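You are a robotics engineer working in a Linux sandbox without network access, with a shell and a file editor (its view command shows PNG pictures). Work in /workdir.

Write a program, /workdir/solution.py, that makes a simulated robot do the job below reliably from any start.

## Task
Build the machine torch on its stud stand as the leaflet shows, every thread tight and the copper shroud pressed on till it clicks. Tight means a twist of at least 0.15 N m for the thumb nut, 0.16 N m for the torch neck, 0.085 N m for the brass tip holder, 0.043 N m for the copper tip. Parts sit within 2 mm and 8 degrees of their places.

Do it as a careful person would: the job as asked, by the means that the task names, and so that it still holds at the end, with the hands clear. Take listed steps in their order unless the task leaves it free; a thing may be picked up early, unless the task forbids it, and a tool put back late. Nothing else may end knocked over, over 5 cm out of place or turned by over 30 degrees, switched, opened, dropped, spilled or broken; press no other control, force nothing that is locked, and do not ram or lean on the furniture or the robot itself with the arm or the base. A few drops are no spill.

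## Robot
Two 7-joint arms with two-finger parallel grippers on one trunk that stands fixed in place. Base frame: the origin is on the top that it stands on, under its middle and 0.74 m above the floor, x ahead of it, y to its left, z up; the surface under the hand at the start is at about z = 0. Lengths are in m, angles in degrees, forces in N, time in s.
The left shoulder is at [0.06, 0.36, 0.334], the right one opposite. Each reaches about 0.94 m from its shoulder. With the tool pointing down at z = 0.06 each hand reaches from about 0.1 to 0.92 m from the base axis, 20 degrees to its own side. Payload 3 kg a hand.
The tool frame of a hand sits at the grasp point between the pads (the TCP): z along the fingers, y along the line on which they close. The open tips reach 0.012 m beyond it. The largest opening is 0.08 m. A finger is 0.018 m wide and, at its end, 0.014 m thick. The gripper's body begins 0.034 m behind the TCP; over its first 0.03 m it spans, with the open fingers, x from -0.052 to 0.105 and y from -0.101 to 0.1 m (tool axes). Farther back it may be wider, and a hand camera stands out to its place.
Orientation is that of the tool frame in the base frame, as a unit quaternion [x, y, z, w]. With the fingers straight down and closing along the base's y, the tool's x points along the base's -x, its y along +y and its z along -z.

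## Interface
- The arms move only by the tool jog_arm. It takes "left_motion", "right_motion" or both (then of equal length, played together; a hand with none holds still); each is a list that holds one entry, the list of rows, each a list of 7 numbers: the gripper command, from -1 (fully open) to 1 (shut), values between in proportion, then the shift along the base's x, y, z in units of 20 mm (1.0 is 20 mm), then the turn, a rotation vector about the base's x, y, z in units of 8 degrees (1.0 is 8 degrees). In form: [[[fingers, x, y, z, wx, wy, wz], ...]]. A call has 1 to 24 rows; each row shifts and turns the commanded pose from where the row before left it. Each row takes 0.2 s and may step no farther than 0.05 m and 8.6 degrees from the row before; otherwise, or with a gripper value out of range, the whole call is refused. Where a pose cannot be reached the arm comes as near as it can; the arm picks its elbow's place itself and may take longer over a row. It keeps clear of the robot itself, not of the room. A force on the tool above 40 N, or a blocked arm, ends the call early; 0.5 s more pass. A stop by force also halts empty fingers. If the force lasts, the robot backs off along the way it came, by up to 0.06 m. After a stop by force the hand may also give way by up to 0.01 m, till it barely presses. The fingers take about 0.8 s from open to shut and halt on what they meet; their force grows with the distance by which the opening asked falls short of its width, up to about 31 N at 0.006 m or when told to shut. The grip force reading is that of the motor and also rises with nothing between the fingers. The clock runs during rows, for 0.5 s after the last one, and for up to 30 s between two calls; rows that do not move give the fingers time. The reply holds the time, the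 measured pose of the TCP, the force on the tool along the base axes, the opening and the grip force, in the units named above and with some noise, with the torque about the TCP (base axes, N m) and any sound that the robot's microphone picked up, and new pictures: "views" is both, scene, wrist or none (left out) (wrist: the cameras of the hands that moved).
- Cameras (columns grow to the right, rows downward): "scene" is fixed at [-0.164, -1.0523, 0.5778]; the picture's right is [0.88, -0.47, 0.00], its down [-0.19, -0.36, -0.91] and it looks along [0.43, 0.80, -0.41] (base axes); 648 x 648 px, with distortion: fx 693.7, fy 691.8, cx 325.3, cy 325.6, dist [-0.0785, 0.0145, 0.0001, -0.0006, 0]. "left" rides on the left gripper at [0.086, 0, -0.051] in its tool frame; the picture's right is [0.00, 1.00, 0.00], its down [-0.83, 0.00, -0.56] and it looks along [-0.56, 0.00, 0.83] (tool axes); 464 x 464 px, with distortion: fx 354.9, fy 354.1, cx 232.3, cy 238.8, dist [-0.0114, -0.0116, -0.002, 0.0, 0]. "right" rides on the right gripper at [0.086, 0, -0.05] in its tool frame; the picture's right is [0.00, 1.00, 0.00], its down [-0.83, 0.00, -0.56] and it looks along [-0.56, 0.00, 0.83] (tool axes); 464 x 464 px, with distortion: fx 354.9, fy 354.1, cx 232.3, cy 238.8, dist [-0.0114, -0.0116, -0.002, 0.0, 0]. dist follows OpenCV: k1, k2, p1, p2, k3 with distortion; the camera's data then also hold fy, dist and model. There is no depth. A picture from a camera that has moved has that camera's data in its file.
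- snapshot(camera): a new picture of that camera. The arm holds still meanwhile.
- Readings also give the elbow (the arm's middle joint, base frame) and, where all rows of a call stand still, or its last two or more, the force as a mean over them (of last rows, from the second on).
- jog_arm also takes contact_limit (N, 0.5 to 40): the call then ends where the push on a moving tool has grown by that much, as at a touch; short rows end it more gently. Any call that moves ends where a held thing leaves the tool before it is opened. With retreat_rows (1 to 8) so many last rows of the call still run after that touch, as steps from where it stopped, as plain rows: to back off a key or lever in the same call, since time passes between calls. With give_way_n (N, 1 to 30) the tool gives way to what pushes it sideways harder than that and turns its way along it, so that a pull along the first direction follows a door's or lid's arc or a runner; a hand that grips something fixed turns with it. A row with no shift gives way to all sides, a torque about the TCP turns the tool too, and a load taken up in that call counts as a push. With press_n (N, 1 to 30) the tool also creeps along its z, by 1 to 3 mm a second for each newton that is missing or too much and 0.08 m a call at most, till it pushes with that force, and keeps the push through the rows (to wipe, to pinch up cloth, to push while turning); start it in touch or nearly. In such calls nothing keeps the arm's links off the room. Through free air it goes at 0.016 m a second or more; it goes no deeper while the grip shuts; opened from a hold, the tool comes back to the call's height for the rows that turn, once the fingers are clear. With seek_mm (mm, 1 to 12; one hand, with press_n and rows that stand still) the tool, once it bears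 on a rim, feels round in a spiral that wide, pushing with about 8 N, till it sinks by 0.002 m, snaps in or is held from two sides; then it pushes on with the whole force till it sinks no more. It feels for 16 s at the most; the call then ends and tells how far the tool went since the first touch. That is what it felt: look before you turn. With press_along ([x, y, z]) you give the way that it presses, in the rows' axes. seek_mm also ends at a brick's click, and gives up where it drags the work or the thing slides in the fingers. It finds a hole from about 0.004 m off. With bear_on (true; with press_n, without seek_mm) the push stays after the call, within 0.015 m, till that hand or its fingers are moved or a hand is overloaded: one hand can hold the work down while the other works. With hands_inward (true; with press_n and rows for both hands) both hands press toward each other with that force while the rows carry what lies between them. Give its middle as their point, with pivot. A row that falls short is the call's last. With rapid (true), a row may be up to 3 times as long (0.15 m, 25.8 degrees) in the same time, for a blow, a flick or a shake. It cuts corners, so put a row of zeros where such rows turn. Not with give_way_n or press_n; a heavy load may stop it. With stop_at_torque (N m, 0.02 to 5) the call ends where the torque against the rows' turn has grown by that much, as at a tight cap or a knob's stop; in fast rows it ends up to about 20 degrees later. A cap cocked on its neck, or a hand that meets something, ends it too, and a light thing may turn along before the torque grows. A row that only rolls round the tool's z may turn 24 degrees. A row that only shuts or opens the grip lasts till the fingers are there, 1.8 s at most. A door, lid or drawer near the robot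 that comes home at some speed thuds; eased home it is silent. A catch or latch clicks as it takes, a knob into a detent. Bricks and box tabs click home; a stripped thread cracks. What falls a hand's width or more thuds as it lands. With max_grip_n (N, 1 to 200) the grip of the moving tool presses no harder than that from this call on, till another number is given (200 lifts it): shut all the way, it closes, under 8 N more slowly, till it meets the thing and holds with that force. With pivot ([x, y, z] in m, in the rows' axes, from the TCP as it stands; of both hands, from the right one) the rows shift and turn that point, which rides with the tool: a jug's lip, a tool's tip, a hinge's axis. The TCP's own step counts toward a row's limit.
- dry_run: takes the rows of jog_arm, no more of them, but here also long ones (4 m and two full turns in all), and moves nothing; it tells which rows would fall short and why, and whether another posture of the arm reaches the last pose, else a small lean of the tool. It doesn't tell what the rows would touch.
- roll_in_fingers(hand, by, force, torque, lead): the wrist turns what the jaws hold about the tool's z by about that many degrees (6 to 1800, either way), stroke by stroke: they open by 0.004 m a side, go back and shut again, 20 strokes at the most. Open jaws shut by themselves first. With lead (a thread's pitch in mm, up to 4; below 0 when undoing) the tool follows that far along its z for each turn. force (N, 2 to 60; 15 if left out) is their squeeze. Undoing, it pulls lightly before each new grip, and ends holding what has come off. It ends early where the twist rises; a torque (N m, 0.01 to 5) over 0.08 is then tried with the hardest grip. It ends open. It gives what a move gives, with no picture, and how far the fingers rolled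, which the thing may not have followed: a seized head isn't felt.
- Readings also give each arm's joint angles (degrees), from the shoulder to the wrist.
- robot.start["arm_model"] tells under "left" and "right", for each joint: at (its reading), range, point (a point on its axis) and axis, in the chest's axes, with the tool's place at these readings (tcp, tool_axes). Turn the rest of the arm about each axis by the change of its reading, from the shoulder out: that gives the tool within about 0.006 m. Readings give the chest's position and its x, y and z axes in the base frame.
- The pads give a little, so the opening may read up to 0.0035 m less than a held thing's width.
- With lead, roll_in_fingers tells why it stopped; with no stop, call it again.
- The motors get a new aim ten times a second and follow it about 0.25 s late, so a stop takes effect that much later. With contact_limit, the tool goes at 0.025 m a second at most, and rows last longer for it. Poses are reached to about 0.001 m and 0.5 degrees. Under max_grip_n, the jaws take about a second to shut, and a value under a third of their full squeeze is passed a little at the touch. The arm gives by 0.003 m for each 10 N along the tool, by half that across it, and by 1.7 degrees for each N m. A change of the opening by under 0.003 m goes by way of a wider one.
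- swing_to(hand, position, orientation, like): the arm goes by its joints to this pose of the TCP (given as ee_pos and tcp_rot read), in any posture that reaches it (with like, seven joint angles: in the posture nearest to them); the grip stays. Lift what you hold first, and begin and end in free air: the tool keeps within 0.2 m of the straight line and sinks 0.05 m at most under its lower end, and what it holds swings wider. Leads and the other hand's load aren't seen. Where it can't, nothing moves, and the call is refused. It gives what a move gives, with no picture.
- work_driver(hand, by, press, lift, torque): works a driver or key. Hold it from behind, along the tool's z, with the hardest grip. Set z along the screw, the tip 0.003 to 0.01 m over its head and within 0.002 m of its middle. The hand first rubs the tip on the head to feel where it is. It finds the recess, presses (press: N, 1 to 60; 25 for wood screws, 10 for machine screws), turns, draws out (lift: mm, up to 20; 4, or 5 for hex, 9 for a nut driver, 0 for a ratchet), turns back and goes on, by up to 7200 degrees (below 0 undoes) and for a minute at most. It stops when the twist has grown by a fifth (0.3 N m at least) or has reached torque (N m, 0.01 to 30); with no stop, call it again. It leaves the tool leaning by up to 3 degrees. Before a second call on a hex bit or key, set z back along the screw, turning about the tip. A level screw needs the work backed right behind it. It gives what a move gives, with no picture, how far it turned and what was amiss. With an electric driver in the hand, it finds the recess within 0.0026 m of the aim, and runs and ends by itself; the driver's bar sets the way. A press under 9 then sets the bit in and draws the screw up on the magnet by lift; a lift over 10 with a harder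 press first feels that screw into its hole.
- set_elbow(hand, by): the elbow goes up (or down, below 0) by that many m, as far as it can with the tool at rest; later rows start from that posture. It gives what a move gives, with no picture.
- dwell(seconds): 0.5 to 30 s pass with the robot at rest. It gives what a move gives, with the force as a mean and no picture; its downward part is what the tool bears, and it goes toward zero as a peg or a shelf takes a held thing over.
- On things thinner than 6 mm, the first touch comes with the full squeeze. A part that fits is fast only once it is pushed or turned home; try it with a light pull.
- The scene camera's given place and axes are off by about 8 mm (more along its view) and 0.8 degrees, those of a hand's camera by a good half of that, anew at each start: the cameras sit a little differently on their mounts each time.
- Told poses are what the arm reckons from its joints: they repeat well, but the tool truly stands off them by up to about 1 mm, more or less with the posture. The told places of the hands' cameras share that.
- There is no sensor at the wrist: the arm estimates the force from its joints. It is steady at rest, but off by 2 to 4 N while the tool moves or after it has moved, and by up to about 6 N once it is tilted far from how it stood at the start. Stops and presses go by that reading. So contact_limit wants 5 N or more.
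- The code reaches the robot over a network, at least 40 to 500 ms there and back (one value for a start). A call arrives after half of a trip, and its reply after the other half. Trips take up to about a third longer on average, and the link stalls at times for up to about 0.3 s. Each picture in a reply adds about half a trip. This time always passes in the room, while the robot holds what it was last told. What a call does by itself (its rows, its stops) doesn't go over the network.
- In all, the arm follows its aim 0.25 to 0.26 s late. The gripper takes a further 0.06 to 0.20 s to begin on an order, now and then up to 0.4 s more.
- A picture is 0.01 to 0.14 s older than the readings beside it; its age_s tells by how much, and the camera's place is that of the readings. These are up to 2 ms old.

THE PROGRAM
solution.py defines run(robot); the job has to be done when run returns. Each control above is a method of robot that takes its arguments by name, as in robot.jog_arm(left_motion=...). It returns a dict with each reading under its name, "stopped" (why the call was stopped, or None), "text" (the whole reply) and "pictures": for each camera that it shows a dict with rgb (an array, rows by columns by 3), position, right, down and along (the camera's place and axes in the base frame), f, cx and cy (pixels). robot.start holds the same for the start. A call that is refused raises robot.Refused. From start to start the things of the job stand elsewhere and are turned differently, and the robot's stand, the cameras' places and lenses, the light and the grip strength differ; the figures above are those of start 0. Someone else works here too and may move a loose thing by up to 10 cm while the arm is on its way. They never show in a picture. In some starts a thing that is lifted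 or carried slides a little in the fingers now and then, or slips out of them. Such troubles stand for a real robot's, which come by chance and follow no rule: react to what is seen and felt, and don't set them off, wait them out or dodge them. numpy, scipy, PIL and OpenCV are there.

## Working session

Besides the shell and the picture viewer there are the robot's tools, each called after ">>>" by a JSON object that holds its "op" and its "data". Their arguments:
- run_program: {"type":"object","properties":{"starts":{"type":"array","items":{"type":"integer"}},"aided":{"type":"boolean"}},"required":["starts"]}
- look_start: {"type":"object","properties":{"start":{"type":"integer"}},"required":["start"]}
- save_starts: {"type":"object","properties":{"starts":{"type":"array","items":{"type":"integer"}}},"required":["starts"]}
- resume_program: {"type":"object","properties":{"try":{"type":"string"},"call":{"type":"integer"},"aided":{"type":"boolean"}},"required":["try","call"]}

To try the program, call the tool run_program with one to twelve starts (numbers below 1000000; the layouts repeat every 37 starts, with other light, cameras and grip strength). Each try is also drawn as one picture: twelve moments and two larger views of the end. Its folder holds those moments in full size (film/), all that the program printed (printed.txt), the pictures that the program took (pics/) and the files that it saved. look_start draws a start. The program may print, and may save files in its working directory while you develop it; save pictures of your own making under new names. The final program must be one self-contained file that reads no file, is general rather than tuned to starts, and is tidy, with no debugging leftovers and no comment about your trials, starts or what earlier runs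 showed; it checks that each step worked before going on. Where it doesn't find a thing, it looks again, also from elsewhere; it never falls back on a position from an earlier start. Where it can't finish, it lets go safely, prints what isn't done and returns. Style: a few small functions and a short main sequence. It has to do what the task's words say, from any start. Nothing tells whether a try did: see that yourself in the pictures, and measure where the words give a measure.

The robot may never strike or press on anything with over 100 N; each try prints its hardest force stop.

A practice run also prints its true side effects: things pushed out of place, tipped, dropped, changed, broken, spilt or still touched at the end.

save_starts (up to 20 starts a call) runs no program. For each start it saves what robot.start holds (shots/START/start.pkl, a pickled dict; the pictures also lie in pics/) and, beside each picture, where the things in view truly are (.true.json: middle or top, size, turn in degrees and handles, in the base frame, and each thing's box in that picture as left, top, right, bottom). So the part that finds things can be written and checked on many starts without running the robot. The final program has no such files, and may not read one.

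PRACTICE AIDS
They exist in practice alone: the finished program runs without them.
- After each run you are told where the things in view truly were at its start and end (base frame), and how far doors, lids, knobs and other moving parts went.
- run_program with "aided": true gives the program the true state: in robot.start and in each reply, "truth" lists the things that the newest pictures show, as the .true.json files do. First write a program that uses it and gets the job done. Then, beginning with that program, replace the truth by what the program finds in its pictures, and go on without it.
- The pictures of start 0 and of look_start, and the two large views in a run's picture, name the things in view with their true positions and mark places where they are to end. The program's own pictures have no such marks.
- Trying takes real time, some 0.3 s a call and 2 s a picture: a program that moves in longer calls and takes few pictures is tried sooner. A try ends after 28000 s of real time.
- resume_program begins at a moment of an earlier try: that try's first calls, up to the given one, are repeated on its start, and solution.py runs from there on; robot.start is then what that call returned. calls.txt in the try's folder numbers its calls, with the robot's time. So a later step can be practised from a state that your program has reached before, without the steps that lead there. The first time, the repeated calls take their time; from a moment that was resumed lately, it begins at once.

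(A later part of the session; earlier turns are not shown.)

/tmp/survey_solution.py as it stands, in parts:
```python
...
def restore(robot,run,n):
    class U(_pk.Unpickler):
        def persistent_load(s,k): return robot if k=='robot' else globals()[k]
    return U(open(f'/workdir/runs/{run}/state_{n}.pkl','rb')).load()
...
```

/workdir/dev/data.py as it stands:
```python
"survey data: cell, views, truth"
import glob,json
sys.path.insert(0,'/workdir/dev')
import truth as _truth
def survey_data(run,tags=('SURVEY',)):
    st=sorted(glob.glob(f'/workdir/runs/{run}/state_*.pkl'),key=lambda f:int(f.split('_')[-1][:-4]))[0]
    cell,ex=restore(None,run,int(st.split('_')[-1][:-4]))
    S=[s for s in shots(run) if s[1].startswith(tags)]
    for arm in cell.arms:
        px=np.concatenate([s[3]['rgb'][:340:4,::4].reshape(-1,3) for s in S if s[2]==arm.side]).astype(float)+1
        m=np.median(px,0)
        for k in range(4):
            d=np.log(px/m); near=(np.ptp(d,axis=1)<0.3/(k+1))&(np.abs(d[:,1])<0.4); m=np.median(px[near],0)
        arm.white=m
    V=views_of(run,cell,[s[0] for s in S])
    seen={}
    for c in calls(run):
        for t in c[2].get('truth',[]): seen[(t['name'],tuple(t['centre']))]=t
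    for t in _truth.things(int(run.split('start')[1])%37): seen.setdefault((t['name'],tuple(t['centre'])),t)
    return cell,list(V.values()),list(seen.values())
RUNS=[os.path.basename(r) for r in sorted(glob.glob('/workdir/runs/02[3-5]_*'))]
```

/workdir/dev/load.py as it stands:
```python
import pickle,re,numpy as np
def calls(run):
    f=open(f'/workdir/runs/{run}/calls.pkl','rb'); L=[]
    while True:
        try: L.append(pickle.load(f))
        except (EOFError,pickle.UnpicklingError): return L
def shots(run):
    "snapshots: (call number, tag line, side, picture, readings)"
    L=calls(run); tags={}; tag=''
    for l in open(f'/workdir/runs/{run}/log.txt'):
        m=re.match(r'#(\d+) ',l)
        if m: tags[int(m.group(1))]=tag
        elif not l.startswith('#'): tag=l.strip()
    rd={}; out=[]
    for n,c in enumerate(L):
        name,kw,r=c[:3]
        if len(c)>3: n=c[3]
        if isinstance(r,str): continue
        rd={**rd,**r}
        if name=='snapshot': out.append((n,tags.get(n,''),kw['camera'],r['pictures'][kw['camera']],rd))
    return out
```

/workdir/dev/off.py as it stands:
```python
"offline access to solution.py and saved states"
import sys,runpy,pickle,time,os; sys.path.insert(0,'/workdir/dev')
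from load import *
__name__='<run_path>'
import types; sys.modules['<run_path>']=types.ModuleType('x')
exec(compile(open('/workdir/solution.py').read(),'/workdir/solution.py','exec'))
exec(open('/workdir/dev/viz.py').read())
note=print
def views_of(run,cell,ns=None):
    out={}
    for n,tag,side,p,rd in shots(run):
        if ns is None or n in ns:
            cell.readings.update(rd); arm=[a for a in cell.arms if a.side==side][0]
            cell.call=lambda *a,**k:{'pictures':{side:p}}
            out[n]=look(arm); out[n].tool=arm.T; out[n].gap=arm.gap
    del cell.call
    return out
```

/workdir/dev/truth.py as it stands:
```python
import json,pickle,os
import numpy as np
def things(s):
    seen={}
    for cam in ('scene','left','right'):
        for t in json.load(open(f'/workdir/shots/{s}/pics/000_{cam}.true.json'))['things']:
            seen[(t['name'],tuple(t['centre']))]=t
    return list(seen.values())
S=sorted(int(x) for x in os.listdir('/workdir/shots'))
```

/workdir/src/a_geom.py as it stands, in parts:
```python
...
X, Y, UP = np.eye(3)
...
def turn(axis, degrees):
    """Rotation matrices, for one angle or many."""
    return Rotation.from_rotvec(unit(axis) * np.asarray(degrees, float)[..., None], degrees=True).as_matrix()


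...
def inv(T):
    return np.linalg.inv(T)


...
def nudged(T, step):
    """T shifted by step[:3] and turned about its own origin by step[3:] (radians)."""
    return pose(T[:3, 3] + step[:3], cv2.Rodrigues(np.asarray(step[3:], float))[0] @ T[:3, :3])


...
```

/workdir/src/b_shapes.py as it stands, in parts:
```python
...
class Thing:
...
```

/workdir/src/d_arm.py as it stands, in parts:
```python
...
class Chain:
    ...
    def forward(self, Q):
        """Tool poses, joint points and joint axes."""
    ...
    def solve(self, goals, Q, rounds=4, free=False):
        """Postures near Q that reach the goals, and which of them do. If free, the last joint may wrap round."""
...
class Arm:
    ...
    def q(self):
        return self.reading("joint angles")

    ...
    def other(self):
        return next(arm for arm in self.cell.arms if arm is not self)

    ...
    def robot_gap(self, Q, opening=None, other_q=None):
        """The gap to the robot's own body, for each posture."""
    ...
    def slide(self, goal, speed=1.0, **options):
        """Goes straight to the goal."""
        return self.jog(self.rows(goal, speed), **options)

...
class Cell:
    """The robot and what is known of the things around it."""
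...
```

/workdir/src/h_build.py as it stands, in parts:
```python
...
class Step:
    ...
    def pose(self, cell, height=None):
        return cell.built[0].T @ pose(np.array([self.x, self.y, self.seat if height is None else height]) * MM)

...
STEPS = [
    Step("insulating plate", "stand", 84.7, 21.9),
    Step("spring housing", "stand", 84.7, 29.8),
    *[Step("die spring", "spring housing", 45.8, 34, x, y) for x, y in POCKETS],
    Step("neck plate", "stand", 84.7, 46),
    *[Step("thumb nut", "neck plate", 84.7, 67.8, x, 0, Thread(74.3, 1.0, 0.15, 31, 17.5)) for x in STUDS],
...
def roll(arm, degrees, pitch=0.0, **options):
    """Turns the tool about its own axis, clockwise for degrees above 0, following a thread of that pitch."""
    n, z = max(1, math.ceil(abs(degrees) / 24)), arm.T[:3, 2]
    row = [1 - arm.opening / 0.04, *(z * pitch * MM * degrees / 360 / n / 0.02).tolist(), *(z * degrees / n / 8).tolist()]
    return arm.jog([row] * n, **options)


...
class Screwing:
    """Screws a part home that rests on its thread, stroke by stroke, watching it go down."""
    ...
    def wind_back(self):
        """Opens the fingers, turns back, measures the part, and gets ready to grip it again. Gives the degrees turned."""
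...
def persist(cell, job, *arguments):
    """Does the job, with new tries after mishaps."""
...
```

```bash
cd /workdir && cat > dev/fake.py <<'E'
exec(open('/workdir/dev/off.py').read()); exec(open('/workdir/dev/data.py').read())
import traceback
VERB=os.environ.get('V')
LOG=[]
def note(*a):
    s=' '.join(str(x) for x in a)
    if VERB and not s.startswith('   '): print(f'[{time.process_time()-T0:.0f}]',s,flush=True)
    LOG.append(a)
class FakeRobot:
    class Refused(Exception): pass
    def __init__(s,cell): s.cell=cell; s.width=0; s.n=0; s.swings=0
    def out(s,arm,q,gap=None):
        T=arm.chain.forward(q)[0][0]; r={arm.side+'_joint angles':q,arm.side+'_ee_pos':T[:3,3],arm.side+'_tcp_rot':Rotation.from_matrix(T[:3,:3]).as_quat(),'stopped':None,arm.side+'_moment':[0,0,0]}
        if gap is not None: r[arm.side+'_finger_gap']=gap
        s.n+=1; return r
    def swing_to(s,hand,position,like,orientation):
        s.swings+=1; return s.out([a for a in s.cell.arms if a.side==hand][0],np.array(like))
    def jog_arm(s,left_motion=None,right_motion=None,**o):
        arm=s.cell.arms[left_motion is None]; T=arm.T; q=arm.q
        for r in (left_motion or right_motion)[0]:
            T=nudged(T,np.r_[np.array(r[1:4])*0.02,np.radians(np.array(r[4:])*8)])
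            Q,ok=arm.chain.solve(T[None],q[None],5); q=Q[0]
        if not ok[0]: note('SHORT',arm.side,q.round(),sys._getframe(3).f_code.co_name,sys._getframe(4).f_code.co_name)
        g=arm.robot_gap(q)[0]
        if g<0.011 and sys._getframe(4).f_code.co_name not in('home_in','grip','let_go') and not all(a.T[2,3]>0.1 and np.linalg.norm(a.T[:3,3]-a.other.T[:3,3])<0.15 for a in s.cell.arms): note('GUARD',round(g*1000),sys._getframe(4).f_code.co_name)
        return {**s.out(arm,q,max(0.04*(1-r[0]),s.width if r[0]>0.99 else 0)),'heard':'snap'}
class FV:
    def outline(s,*a): return [1]
def look(arm): return FV()
def refresh(*a): pass
def track(t,*a): return Thing(t.kind,t.T.copy(),1)
fit=track
def rate(*a): return 1
_grip=grip
def grip(arm,thing,width): arm.cell.robot.width=width; _grip(arm,thing,width)
def lower(arm,seat,entry): arm.slide(seat@inv(arm.load.T)); return True
def _rd(s): roll(s.arm,240); s.wind_back()
Screwing.run_down=_rd; Screwing.tighten=lambda s:None
def survey(*a): return []
def load_layout(st):
    run=[r for r in RUNS if r.endswith('start'+st)][0]
    n=sorted(int(f.split('_')[-1][:-4]) for f in glob.glob(f'/workdir/runs/{run}/state_*.pkl'))[0]
    old,_=restore(None,run,n); R=type('R',(),{'start':old.readings}); cell=Cell(R); cell.robot=FakeRobot(cell)
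    K,TR=pickle.load(open(f'/workdir/known/{st}.pkl','rb')); cell.things=[Thing(*k) for k in K]
    for t in cell.things:
        if 'holder' in t.kind: t.T=t.T@pose(R=turn(UP,30))
    FIX={'9':('thumb nut',0,[0.35,-0.246,0]),'11':('thumb nut',1,[0.407,-0.267,0]),'19':('thumb nut',1,[0.464,-0.204,0]),'15':('insulator ring',None,[0.184,-0.554,0]),'23':('die spring',3,None)}
    if st in FIX:
        k,i,p=FIX[st]
        if i is not None: t=[t for t in cell.things if t.kind==k][i]; cell.things.remove(t)
        cell.things.append(Thing(k,pose(p if p else t.middle*[1,1,0]+[0,0,0.012]),0.5))
    if st=='23': cell.things.append(Thing('plate board',pose([0.345,0.46,0],turn(UP,-90))))
    if st=='34': t=[t for t in cell.things if t.kind=='thumb nut'][1]; t.T=pose([0.408,-0.009,0.0])
    cell.built=[t for t in cell.things if t.kind=='stand']
    return cell
if __name__!='x' and not os.environ.get('NORUN'):
  for st in sys.argv[1].split(','):
    cell=load_layout(st); T0=time.process_time(); LOG.clear(); res='ok'
    import builtins
    try:
        persist(cell,clear_the_stand)
        for step in STEPS: persist(cell,mount,step)
    except Failed as e: res=f'FAILED {step.kind if len(cell.built)>1 else ""} {e}'
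    except Exception: traceback.print_exc(); res='CRASH'
    ev=[]
    for a in LOG:
        if a[0]=='PICK' and (a[3]>7 or a[4]): ev.append(f'{a[1].split()[-1]}:{a[3]}/p{a[4]:.0f}/t{a[6]}')
        elif a[0] in('ASIDE',): ev.append('ASIDE')
        elif a[0]=='HANDOVER': ev.append('HO')
        elif a[0] in('SHORT','GUARD'): ev.append(' '.join(map(str,a)))
    print(st,res,f'{time.process_time()-T0:.0f}s calls {cell.robot.n} swings {cell.robot.swings}',' '.join(ev),flush=True)
E
export OMP_NUM_THREADS=1; V=1 timeout 550 python3 dev/fake.py 24
```

```text
[6] PICK insulating plate right 2.6 0.0 [-14.   0.  11.] 0
[6] PUT insulating plate right [ 58.   6.  -0. 150.  -0.  24. -32.]
[7] PICK spring housing right 1.9 0.0 [-14.   0.  15.] 0
[7] PUT spring housing right [ 58.   5.  -0. 150.  -0.  25. -32.]
[8] PICK die spring right 1.7 0.0 [ 0.  0. 28.] 0
[8] PUT die spring right [  56.    3.   -0.  150.   -0.   27. -169.]
[9] PICK die spring left 3.3 10.0 [ 0.7  0.  27.9] 10
[9] PUT die spring left [  49.   -0.    8.  157.  -23.   17. -116.]
[10] PICK die spring left 3.0 0.0 [ 0.  0. 25.] 0
[10] PUT die spring left [  53.   -1.    0.  156.   -0.   25. -187.]
[11] PICK die spring left 1.6 0.0 [ 0.  0. 25.] 0
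[11] PUT die spring left [  56.   -3.    0.  159.   -0.   24. -109.]
[12] PICK neck plate right 1.6 0.0 [ 0.  0. 21.] 0
[12] PUT neck plate right [ 59.   5.  -0. 148.  -0.  27. -31.]
[13] PICK thumb nut right 2.5 -10.0 [-4.7  0.  15.7] 10
[14] PUT thumb nut right [  56.    5.    0.  148.   -1.   38. -183.]
[15] PICK thumb nut left 0.8 0.0 [ 0.   0.  15.8] 0
[15] PUT thumb nut left [ 52.  -3.   0. 162.  -0.  22.  67.]
[15] SHORT right [120.  29. -54. 137.  45.  33. 285.] roll _rd
[15] GUARD 6 _rd
[15] SHORT right [120.  29. -54. 137.  45.  33. 285.] set_fingers wind_back
[15] GUARD 6 wind_back
[16] PICK torch neck left 1.7 0.0 [ 0.   0.  70.4] 0
[17] PUT torch neck left [  56.   -7.    0.  154.    0.   34. -124.]
[17] SHORT right [ 84.   3. -25. 148.   3.  29. 312.] roll _rd
[17] SHORT right [ 84.   3. -25. 148.   3.  29. 312.] set_fingers wind_back
[18] PICK insulator ring right 3.2 0.0 [ 0.  0. 15.] 0
[18] PUT insulator ring right [ 59.  -4.   0. 147.  -0.  37.  -1.]
[19] PICK brass tip holder right 0.5 0.0 [ 0.  0. 19.] 0
[20] PUT brass tip holder right [  59.   -5.    0.  147.   -0.   38. -136.]
[20] SHORT right [ 70.  -1. -12. 148.  -1.  34. 284.] roll _rd
[20] SHORT right [ 70.  -1. -12. 148.  -1.  34. 284.] set_fingers wind_back
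[21] PICK gas diffuser left 1.3 0.0 [ 0.  0. 17.] 0
[21] PUT gas diffuser left [ 56. -12.   0. 153.   0.  40.  56.]
[22] PICK copper tip left 0.2 0.0 [ 0.   0.  19.7] 0
[22] PUT copper tip left [ 56. -13.  -0. 152.   0.  40. -49.]
[22] SHORT right [ 64.  -4.  -6. 147.  -1.  37. 314.] roll _rd
[22] SHORT right [ 64.  -4.  -6. 147.  -1.  37. 314.] set_fingers wind_back
[24] PICK copper shroud left 0.8 -10.0 [-0.7  0.  35.9] 10
[24] PUT copper shroud left [  53.  -13.    0.  145.    7.   57. -146.]
24 ok 24s calls 458 swings 162 spring:3.3/p10/t10 nut:2.5/p-10/t10 SHORT right [120.  29. -54. 137.  45.  33. 285.] roll _rd GUARD 6 _rd SHORT right [120.  29. -54. 137.  45.  33. 285.] set_fingers wind_back GUARD 6 wind_back SHORT right [ 84.   3. -25. 148.   3.  29. 312.] roll _rd SHORT right [ 84.   3. -25. 148.   3.  29. 312.] set_fingers wind_back SHORT right [ 70.  -1. -12. 148.  -1.  34. 284.] roll _rd SHORT right [ 70.  -1. -12. 148.  -1.  34. 284.] set_fingers wind_back SHORT right [ 64.  -4.  -6. 147.  -1.  37. 314.] roll _rd SHORT right [ 64.  -4.  -6. 147.  -1.  37. 314.] set_fingers wind_back shroud:0.8/p-10/t10
```

```bash
cd /workdir && ls && wc -l src/*.py dev/*.py && cat mk.sh && cat src/a_geom.py src/b_shapes.py
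```

```text
dev
known
mk.sh
pics
runs
shots
solution.py
src
src_old1
start0
    93 src/a_geom.py
   250 src/b_shapes.py
   376 src/c_vision.py
   383 src/d_arm.py
   197 src/e_eyes.py
   200 src/f_plan.py
   243 src/g_work.py
   251 src/h_build.py
     9 dev/at.py
    21 dev/cols.py
    15 dev/cons.py
    18 dev/cover.py
    10 dev/crops.py
    21 dev/data.py
    21 dev/dbg.py
    12 dev/dbg2.py
    56 dev/dims.py
    51 dev/dims2.py
    16 dev/e1.py
    24 dev/e2.py
    51 dev/e3.py
    95 dev/e4.py
    18 dev/e5.py
    28 dev/e6.py
     5 dev/e7.py
    31 dev/e8.py
    24 dev/e9.py
    71 dev/fake.py
    45 dev/harness.py
    71 dev/lib0.py
    21 dev/load.py
    10 dev/mont.py
    17 dev/off.py
    16 dev/parts.py
    14 dev/sh.py
    22 dev/tfind.py
     9 dev/truth.py
    21 dev/viz.py
   126 dev/x.py
  2962 total
#!/bin/bash
cd /workdir; cat src/*.py dev/harness.py "$@" > solution.py; python3 -m py_compile solution.py && rm -rf __pycache__
"""Builds the machine torch on its stud stand, by the leaflet's twelve steps."""
import math
from dataclasses import dataclass, replace
from functools import cached_property, lru_cache

import cv2
import numpy as np
from scipy.optimize import least_squares
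from scipy.spatial.transform import Rotation

X, Y, UP = np.eye(3)
MM = 0.001


class Failed(Exception):
    """The job cannot go on."""


class Mishap(Exception):
    """Something went wrong that another try may put right."""


# ------------------------------------------------------------------ geometry

def unit(v):
    v = np.asarray(v, float)
    return v / np.maximum(np.linalg.norm(v, axis=-1, keepdims=True), 1e-12)


def turn(axis, degrees):
    """Rotation matrices, for one angle or many."""
    return Rotation.from_rotvec(unit(axis) * np.asarray(degrees, float)[..., None], degrees=True).as_matrix()


def turn_of(R):
    """The rotation vector of R, in degrees."""
    return Rotation.from_matrix(R).as_rotvec(degrees=True)


def angle(a, b):
    return math.degrees(math.acos(np.clip(unit(a) @ unit(b), -1, 1)))


def shortest_turn(a, b):
    axis = np.cross(a, b)
    if np.linalg.norm(axis) < 1e-9:
        axis = np.cross(a, [0.3, 0.5, 0.8])
    return turn(axis, angle(a, b))


def heading(degrees):
    return np.array([math.cos(math.radians(degrees)), math.sin(math.radians(degrees)), 0.0])


def pose(p=(0, 0, 0), R=np.eye(3)):
    """Poses as 4 by 4 matrices, one or many."""
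    T = np.zeros(np.broadcast_shapes(np.shape(p)[:-1], np.shape(R)[:-2]) + (4, 4))
    T[..., :3, :3], T[..., :3, 3], T[..., 3, 3] = R, p, 1
    return T


def frame(p, z, x):
    """The pose at p with the given z axis and its x axis as near to x as can be."""
    z = unit(z)
    y = unit(np.cross(z, x))
    return pose(p, np.column_stack([np.cross(y, z), y, z]))


def inv(T):
    return np.linalg.inv(T)


def apply(T, points):
    return np.asarray(points) @ np.swapaxes(T[..., :3, :3], -1, -2) + (T[:3, 3] if T.ndim == 2 else T[:, None, :3, 3])


def shifted(T, by):
    return pose(T[..., :3, 3] + by, T[..., :3, :3])


def nudged(T, step):
    """T shifted by step[:3] and turned about its own origin by step[3:] (radians)."""
    return pose(T[:3, 3] + step[:3], cv2.Rodrigues(np.asarray(step[3:], float))[0] @ T[:3, :3])


def apart(A, B):
    """Distance and angle between two poses."""
    return np.linalg.norm(A[:3, 3] - B[:3, 3]), np.linalg.norm(turn_of(A[:3, :3] @ B[:3, :3].T))


def grid(*axes):
    """All combinations of the values, one to a row."""
    return np.stack(np.meshgrid(*axes, indexing="ij"), -1).reshape(-1, len(axes))

# ------------------------------------------------------------------ shapes

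COLOURS = {   # least and greatest hue (degrees), saturation and lightness, with the table top as white
    "blue": ((-135, 0.15, 0.4), (-105, 9, 9)), "red": ((10, 0.28, 0.4), (38, 9, 9)),
    "copper": ((36, 0.12, 0.4), (60, 0.6, 9)), "brass": ((62, 0.1, 0.4), (92, 0.48, 9)),
    "yellow": ((62, 0.3, 0.4), (88, 9, 9)), "steel": ((-140, 0.017, 0.62), (-80, 0.2, 9)),
    "white": ((-180, 0, 0.72), (180, 0.12, 9)), "black": ((-180, 0, 0), (180, 0.13, 0.68))}
BIT = {colour: 1 << i for i, colour in enumerate(COLOURS)}
GREYS = BIT["steel"] | BIT["white"] | BIT["black"]
KIN = {"blue": BIT["blue"], "red": BIT["red"] | BIT["copper"] | GREYS, "copper": BIT["copper"] | BIT["red"] | GREYS,
       "brass": BIT["brass"] | BIT["yellow"] | GREYS, "yellow": BIT["brass"] | BIT["yellow"] | GREYS}
OUTLOOKS = np.array([[math.cos(2.39996 * i) * math.sqrt(1 - z * z), math.sin(2.39996 * i) * math.sqrt(1 - z * z), z]
                     for i, z in enumerate(np.linspace(-1, 1, 150))])   # directions spread over the sphere


@dataclass(frozen=True)
class Solid:
    """A prism or cone along z. Its outline is a rounded rectangle (a circle where a = b = 0) or a hexagon."""
    colour: str
    z0: float
    z1: float
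    r0: float
    r1: float
    a: float = 0.0
    b: float = 0.0
    x: float = 0.0
    y: float = 0.0
    hexagon: bool = False

    def distance(self, P):
        u, v = np.abs(P[..., 0] - self.x), np.abs(P[..., 1] - self.y)
        if self.hexagon:
            across = np.maximum(v, 0.5 * v + 0.866 * u)
        else:
            across = np.hypot(np.maximum(u - self.a, 0), np.maximum(v - self.b, 0))
        t = np.clip((P[..., 2] - self.z0) / (self.z1 - self.z0), 0, 1)
        side = across - self.r0 - t * (self.r1 - self.r0)
        end = np.maximum(self.z0 - P[..., 2], P[..., 2] - self.z1)
        return np.hypot(np.maximum(side, 0), np.maximum(end, 0)) + np.minimum(np.maximum(side, end), 0)

    def outermost(self, normals, z):
        """The points of the side, at heights z, that lie farthest along the level normals."""
        r = self.r0 + (z - self.z0) / (self.z1 - self.z0) * (self.r1 - self.r0)
        if self.hexagon:
            corner = np.round(np.arctan2(normals[:, 1], normals[:, 0]) / (np.pi / 3)) * np.pi / 3
            normals = np.column_stack([np.cos(corner), np.sin(corner)]) / 0.866
        xy = normals * np.reshape(r, (-1, 1)) + np.sign(normals) * [self.a, self.b] + [self.x, self.y]
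        return np.column_stack([xy, np.broadcast_to(z, len(xy))])

    def outline(self, z, step):
        """Evenly spaced points round the side at height z, and the tangents there."""
        turns = (np.arange(181) + 0.5) * np.pi / 90
        corners = self.outermost(np.column_stack([np.cos(turns), np.sin(turns)]), z)
        along = np.r_[0, np.cumsum(np.linalg.norm(np.diff(corners, axis=0), axis=1) + 1e-12)]
        count = max(10, round(along[-1] / step))
        s = (np.arange(count) + 0.5) / count * along[-1]
        here, ahead = (np.column_stack([np.interp(s + d, along, c) for c in corners.T]) for d in (0, 1e-5))
        return here, unit(ahead - here)

    @cached_property
    def corners(self):
        return np.vstack([self.outline(z, (self.a + self.b + self.r0) / 5)[0] for z in (self.z0, self.z1)])

    def flanks(self, eye, step):
        """Points and tangents of the two lines along which the side turns away from the eye."""
        z = self.z0 + (self.z1 - self.z0) * np.linspace(0, 1, 2 * max(1, round((self.z1 - self.z0) / step)) + 1)[1::2]
        turns = (np.arange(180) + 0.5) * np.pi / 90
        normals = np.column_stack([np.cos(turns), np.sin(turns)])
        slope = (self.r0 - self.r1) / (self.z1 - self.z0)
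        to_eye = eye - self.outermost(normals, self.z0)
        facing = (to_eye[:, :2] * normals).sum(1) + slope * to_eye[:, 2] > 0
        rims = normals[facing != np.roll(facing, 1)]
        ends = [self.outermost(rims, height) for height in (self.z0, self.z1)]
        return self.outermost(np.repeat(rims, len(z), 0), np.tile(z, len(rims))), np.repeat(unit(ends[1] - ends[0]), len(z), 0)


def rod(colour, z0, z1, d0, d1=None, x=0, y=0, hexagon=False):
    return Solid(colour, *(v * MM for v in (z0, z1, d0 / 2, (d1 or d0) / 2, 0, 0, x, y)), hexagon)


def slab(colour, z0, z1, length, width, r, x=0, y=0):
    return Solid(colour, *(v * MM for v in (z0, z1, r, r, length / 2 - r, width / 2 - r, x, y)))


def hole(z, d, x=0, y=0):
    """The mouth of a hole in a level face."""
    return rod("black", z, z + 1, d, x=x, y=y)


class Shape:
    """Solids and hole mouths, with sample points on their edges and faces."""

    def __init__(self, solids, holes=()):
        self.solids, self.holes = solids, holes
        self.height = max(s.z1 for s in solids)
        self.radius = max(math.hypot(abs(s.x) + s.a, abs(s.y) + s.b) + max(s.r0, s.r1) for s in solids)
        self.width = 2 * max(min(s.a, s.b) + s.r0 for s in solids)
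        self.round = all(s.a == s.x == s.y == 0 and not s.hexagon for s in solids)
        self.middle, self.size = self.height / 2 * UP, math.hypot(self.radius, self.height / 2)
        self.corners = np.vstack([s.corners for s in solids])
        self.step = max(2 * MM, self.radius / 20, self.height / 28)
        levels = [(s, z, r) for s in solids for z, r in ((s.z0, s.r0), (s.z1, s.r1))]
        keys = [(s.x, s.y, s.a, s.colour, z, r) for s, z, r in levels]
        lines = [s.outline(z, self.step) for (s, z, _), key in zip(levels, keys) if keys.count(key) == 1]
        lines += [h.outline(h.z0, min(self.step, 1.6 * MM)) for h in holes]
        self.edges, self.tangents = (np.vstack(part) for part in zip(*lines))
        faces = [(self.face_points(s), s.colour) for s in solids]
        self.skin = np.vstack([points for points, _ in faces])
        self.colours = np.array([BIT[colour] for points, colour in faces for _ in points], np.uint8)
        self.normals = unit(np.column_stack([self.distance(self.skin + e) - self.distance(self.skin - e) for e in 1e-4 * np.eye(3)]))
        self.hues = int(np.bitwise_or.reduce(self.colours)) & ~GREYS

    def face_points(self, s):
        step = 1.6 * self.step
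        heights = np.linspace(s.z0, s.z1, 2 * max(1, round((s.z1 - s.z0) / step)) + 1)[1::2]
        points = [s.outline(z, step)[0] for z in heights]
        for z, r in ((s.z0, s.r0), (s.z1, s.r1)):
            for inset in np.arange(1.3 * MM, min(r + s.b, r + s.a), step):
                inner = max(r - inset, 0.5 * MM)
                less = inset - (r - inner)
                points.append(replace(s, r0=inner, r1=inner, a=max(s.a - less, 0), b=max(s.b - less, 0)).outline(z, step)[0])
        points = np.vstack(points)
        covers = [other for other in self.solids if other is not s] + [replace(h, z0=h.z0 - MM) for h in self.holes]
        return points[np.all([c.distance(points) > 0.5 * MM for c in covers] + [np.ones(len(points))], axis=0)]

    def distance(self, P):
        return np.min([s.distance(P) for s in self.solids], axis=0)

    def hides(self, points, eye):
        """Which of its own points the shape hides from the eye."""
        depths = np.array([0.8, 2, 4, 6.5, 10, 14, 19, 25, 32, 40, 52])[:, None, None] * MM
        return (self.distance(points + depths * unit(eye - points)) < -0.12 * MM).any(0)

    def seen_from(self, eye):
        """The edge points with their tangents, and the face points with their colours, that the eye sees."""
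        lines = [(self.edges, self.tangents)] + [s.flanks(eye, self.step) for s in self.solids]
        edges, tangents = (np.vstack(part) for part in zip(*lines))
        facing = np.flatnonzero((unit(eye - self.skin) * self.normals).sum(1) > 0.45)
        shown = ~self.hides(np.vstack([edges, self.skin[facing]]), eye)
        a, b = shown[:len(edges)], facing[shown[len(edges):]]
        return edges[a], tangents[a], self.skin[b], self.colours[b]

    def halo(self, eye):
        """Points just outside the outline that the eye sees."""
        outward = turn(eye - self.middle, np.arange(16) * 22.5) @ unit(np.cross(eye - self.middle, [0.3, 0.5, 0.8]))
        return self.edges[(outward @ self.edges.T).argmax(1)] + 3 * MM * outward

    @lru_cache(maxsize=None)
    def outlook(self, index):
        """A few points seen from that direction, about the middle (edges, their ends, faces, halo), and colours."""
        eye = self.middle + 0.4 * OUTLOOKS[index]
        edges, tangents, skin, colours = self.seen_from(eye)
        a, b = (np.linspace(0, len(points) - 1, count).astype(int) for points, count in ((edges, 48), (skin, 32)))
        points = np.vstack([edges[a], edges[a] + MM * tangents[a], skin[b], self.halo(eye)]) - self.middle
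        return points.astype(np.float32), colours[b]


@dataclass(eq=False)
class Thing:
    kind: str
    T: np.ndarray
    score: float = 0.0

    @property
    def shape(self):
        return SHAPES[self.kind]

    @property
    def axis(self):
        return self.T[:3, 2]

    @property
    def middle(self):
        return self.at(self.shape.height / 2)

    def at(self, z, x=0.0, y=0.0):
        return apply(self.T, [x, y, z])

    @property
    def box(self):
        """Its least and greatest x, y and z."""
        corners = apply(self.T, self.shape.corners)
        return corners.min(0), corners.max(0)

    def distance(self, P, within=0.05):
        """How far the points are from it, up to the given bound."""
        result, (low, high) = np.full(P.shape[:-1], within), self.box
        near = np.all([np.abs(P[..., i] - (low[i] + high[i]) / 2) < (high[i] - low[i]) / 2 + within for i in range(3)], axis=0)
        if near.any():
            result[near] = np.minimum(within, self.shape.distance(apply(inv(self.T), P[near])))
        return result


STUDS = (-48.15, 48.15)
POCKETS = [(x, y) for x in (-19, 19) for y in (-11.55, 11.55)]


def plate(colour, z0, z1):
    return slab(colour, z0, z1, 122.3, 50.2, 20.4)


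def stud_holes(z):
    return [hole(z, 6.4, x) for x in STUDS]


def tube(colour, height, outside, bore):
    return Shape([rod(colour, 0, height, outside)], [hole(0, bore), hole(height, bore)])


def board(length, width, pegs, ribs=()):
    return Shape([slab("blue", 0, 11.8, length, width, 7)] + [rod("white", 11.8, 22, d, x=x, y=y) for x, y, d in pegs]
                 + [slab("white", 11.8, top, 8, 41, 0.5, x, y) for x, y, top in ribs])


SHAPES = {   # lengths in mm
    "plate board": board(261, 234, [(x, y, 6) for x in (-100.7, -50.7) for y in (-42.9, 27)],
                         [(x, y, top) for x in (24, 84) for y, top in ((77.5, 25), (-2.7, 19), (-82.8, 19))]),
    "neck board": board(201, 219, [(-69, 74.5, 14), (-9, 74.5, 17), (61, 44.7, 20.5), (-69, -0.5, 7), (-9, -0.5, 7),
                                   (-69, -75.5, 5), (-9, -75.5, 5.5), (61, -55.2, 11.5)]),
    "stand": Shape([slab("blue", 0, 8, 169.2, 79.2, 9), plate("steel", 8, 21.7)]
                   + [rod("steel", 21.7, 84.7, 5.9, x=x) for x in STUDS]
                   + [rod("steel", 8, 11, 11, x=x, y=y) for x in (-74.3, 74.3) for y in (-29.2, 29.2)]),
    "insulating plate": Shape([plate("copper", 0, 7.8)], stud_holes(0) + stud_holes(7.8)),
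    "neck plate": Shape([plate("black", 12, 21.6), rod("black", 21.6, 25.5, 25), rod("brass", 25.5, 37.5, 11.6)]
                        + [rod("black", 0, 12, 14, x=x) for x in STUDS], stud_holes(0) + stud_holes(21.6)),
    "spring housing": Shape([plate("steel", 0, 16)],
                            stud_holes(0) + stud_holes(16) + [hole(16, 12.6, x, y) for x, y in POCKETS]),
    "copper shroud": Shape([rod("copper", 0, 37.9, 27.1), rod("copper", 37.9, 58.1, 27.1, 19.7)],
                           [hole(0, 23), hole(58.1, 14.9)]),
    "torch neck": Shape([rod("brass", 0, 16.5, 28.6), rod("black", 16.5, 61.4, 17.4), rod("steel", 61.4, 67.6, 27.1),
                         rod("brass", 67.6, 83.9, 7.7)], [hole(0, 12.5)]),
    "insulator ring": tube("red", 8.1, 19.7, 8.4),
    "die spring": tube("yellow", 23, 11.4, 7.5),
    "copper tip": Shape([rod("copper", 0, 6.7, 5.6), rod("copper", 6.7, 22.1, 9.9), rod("copper", 22.1, 28.9, 9.9, 5.6)]),
    "brass tip holder": Shape([rod("brass", 0, 24, 12.9, hexagon=True)], [hole(0, 8.2), hole(24, 6)]),
    "thumb nut": Shape([rod("white", 0, 4.8, 13.7), rod("white", 4.8, 14.1, 21.9)], [hole(0, 6.3), hole(14.1, 6.3)]),
    "gas diffuser": tube("white", 19.5, 20.7, 15.2),
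    "robot's foot": Shape([slab("white", 0, 22, 196, 196, 8, x=-56), rod("white", 0, 100, 140)]),
    "leaflet": Shape([slab("white", 0, 150, 300, 540, 2)]),
    "clutter": Shape([slab("white", 0, 110, 700, 1600, 2)]),
    "leaflet's strip": Shape([slab("white", 0, 290, 300, 1200, 2)]),
}
FIXTURES = ("plate board", "neck board", "stand")
PLATES = ("insulating plate", "neck plate", "spring housing")
LONG_PARTS = ("copper shroud", "torch neck")
SMALL_PARTS = ("insulator ring", "die spring", "copper tip", "brass tip holder", "thumb nut", "gas diffuser")
PARTS = PLATES + LONG_PARTS + SMALL_PARTS
TWO_ENDED = ("insulator ring", "die spring", "gas diffuser")   # these go in either way up
COUNTS = {"die spring": 4, "thumb nut": 2}
```

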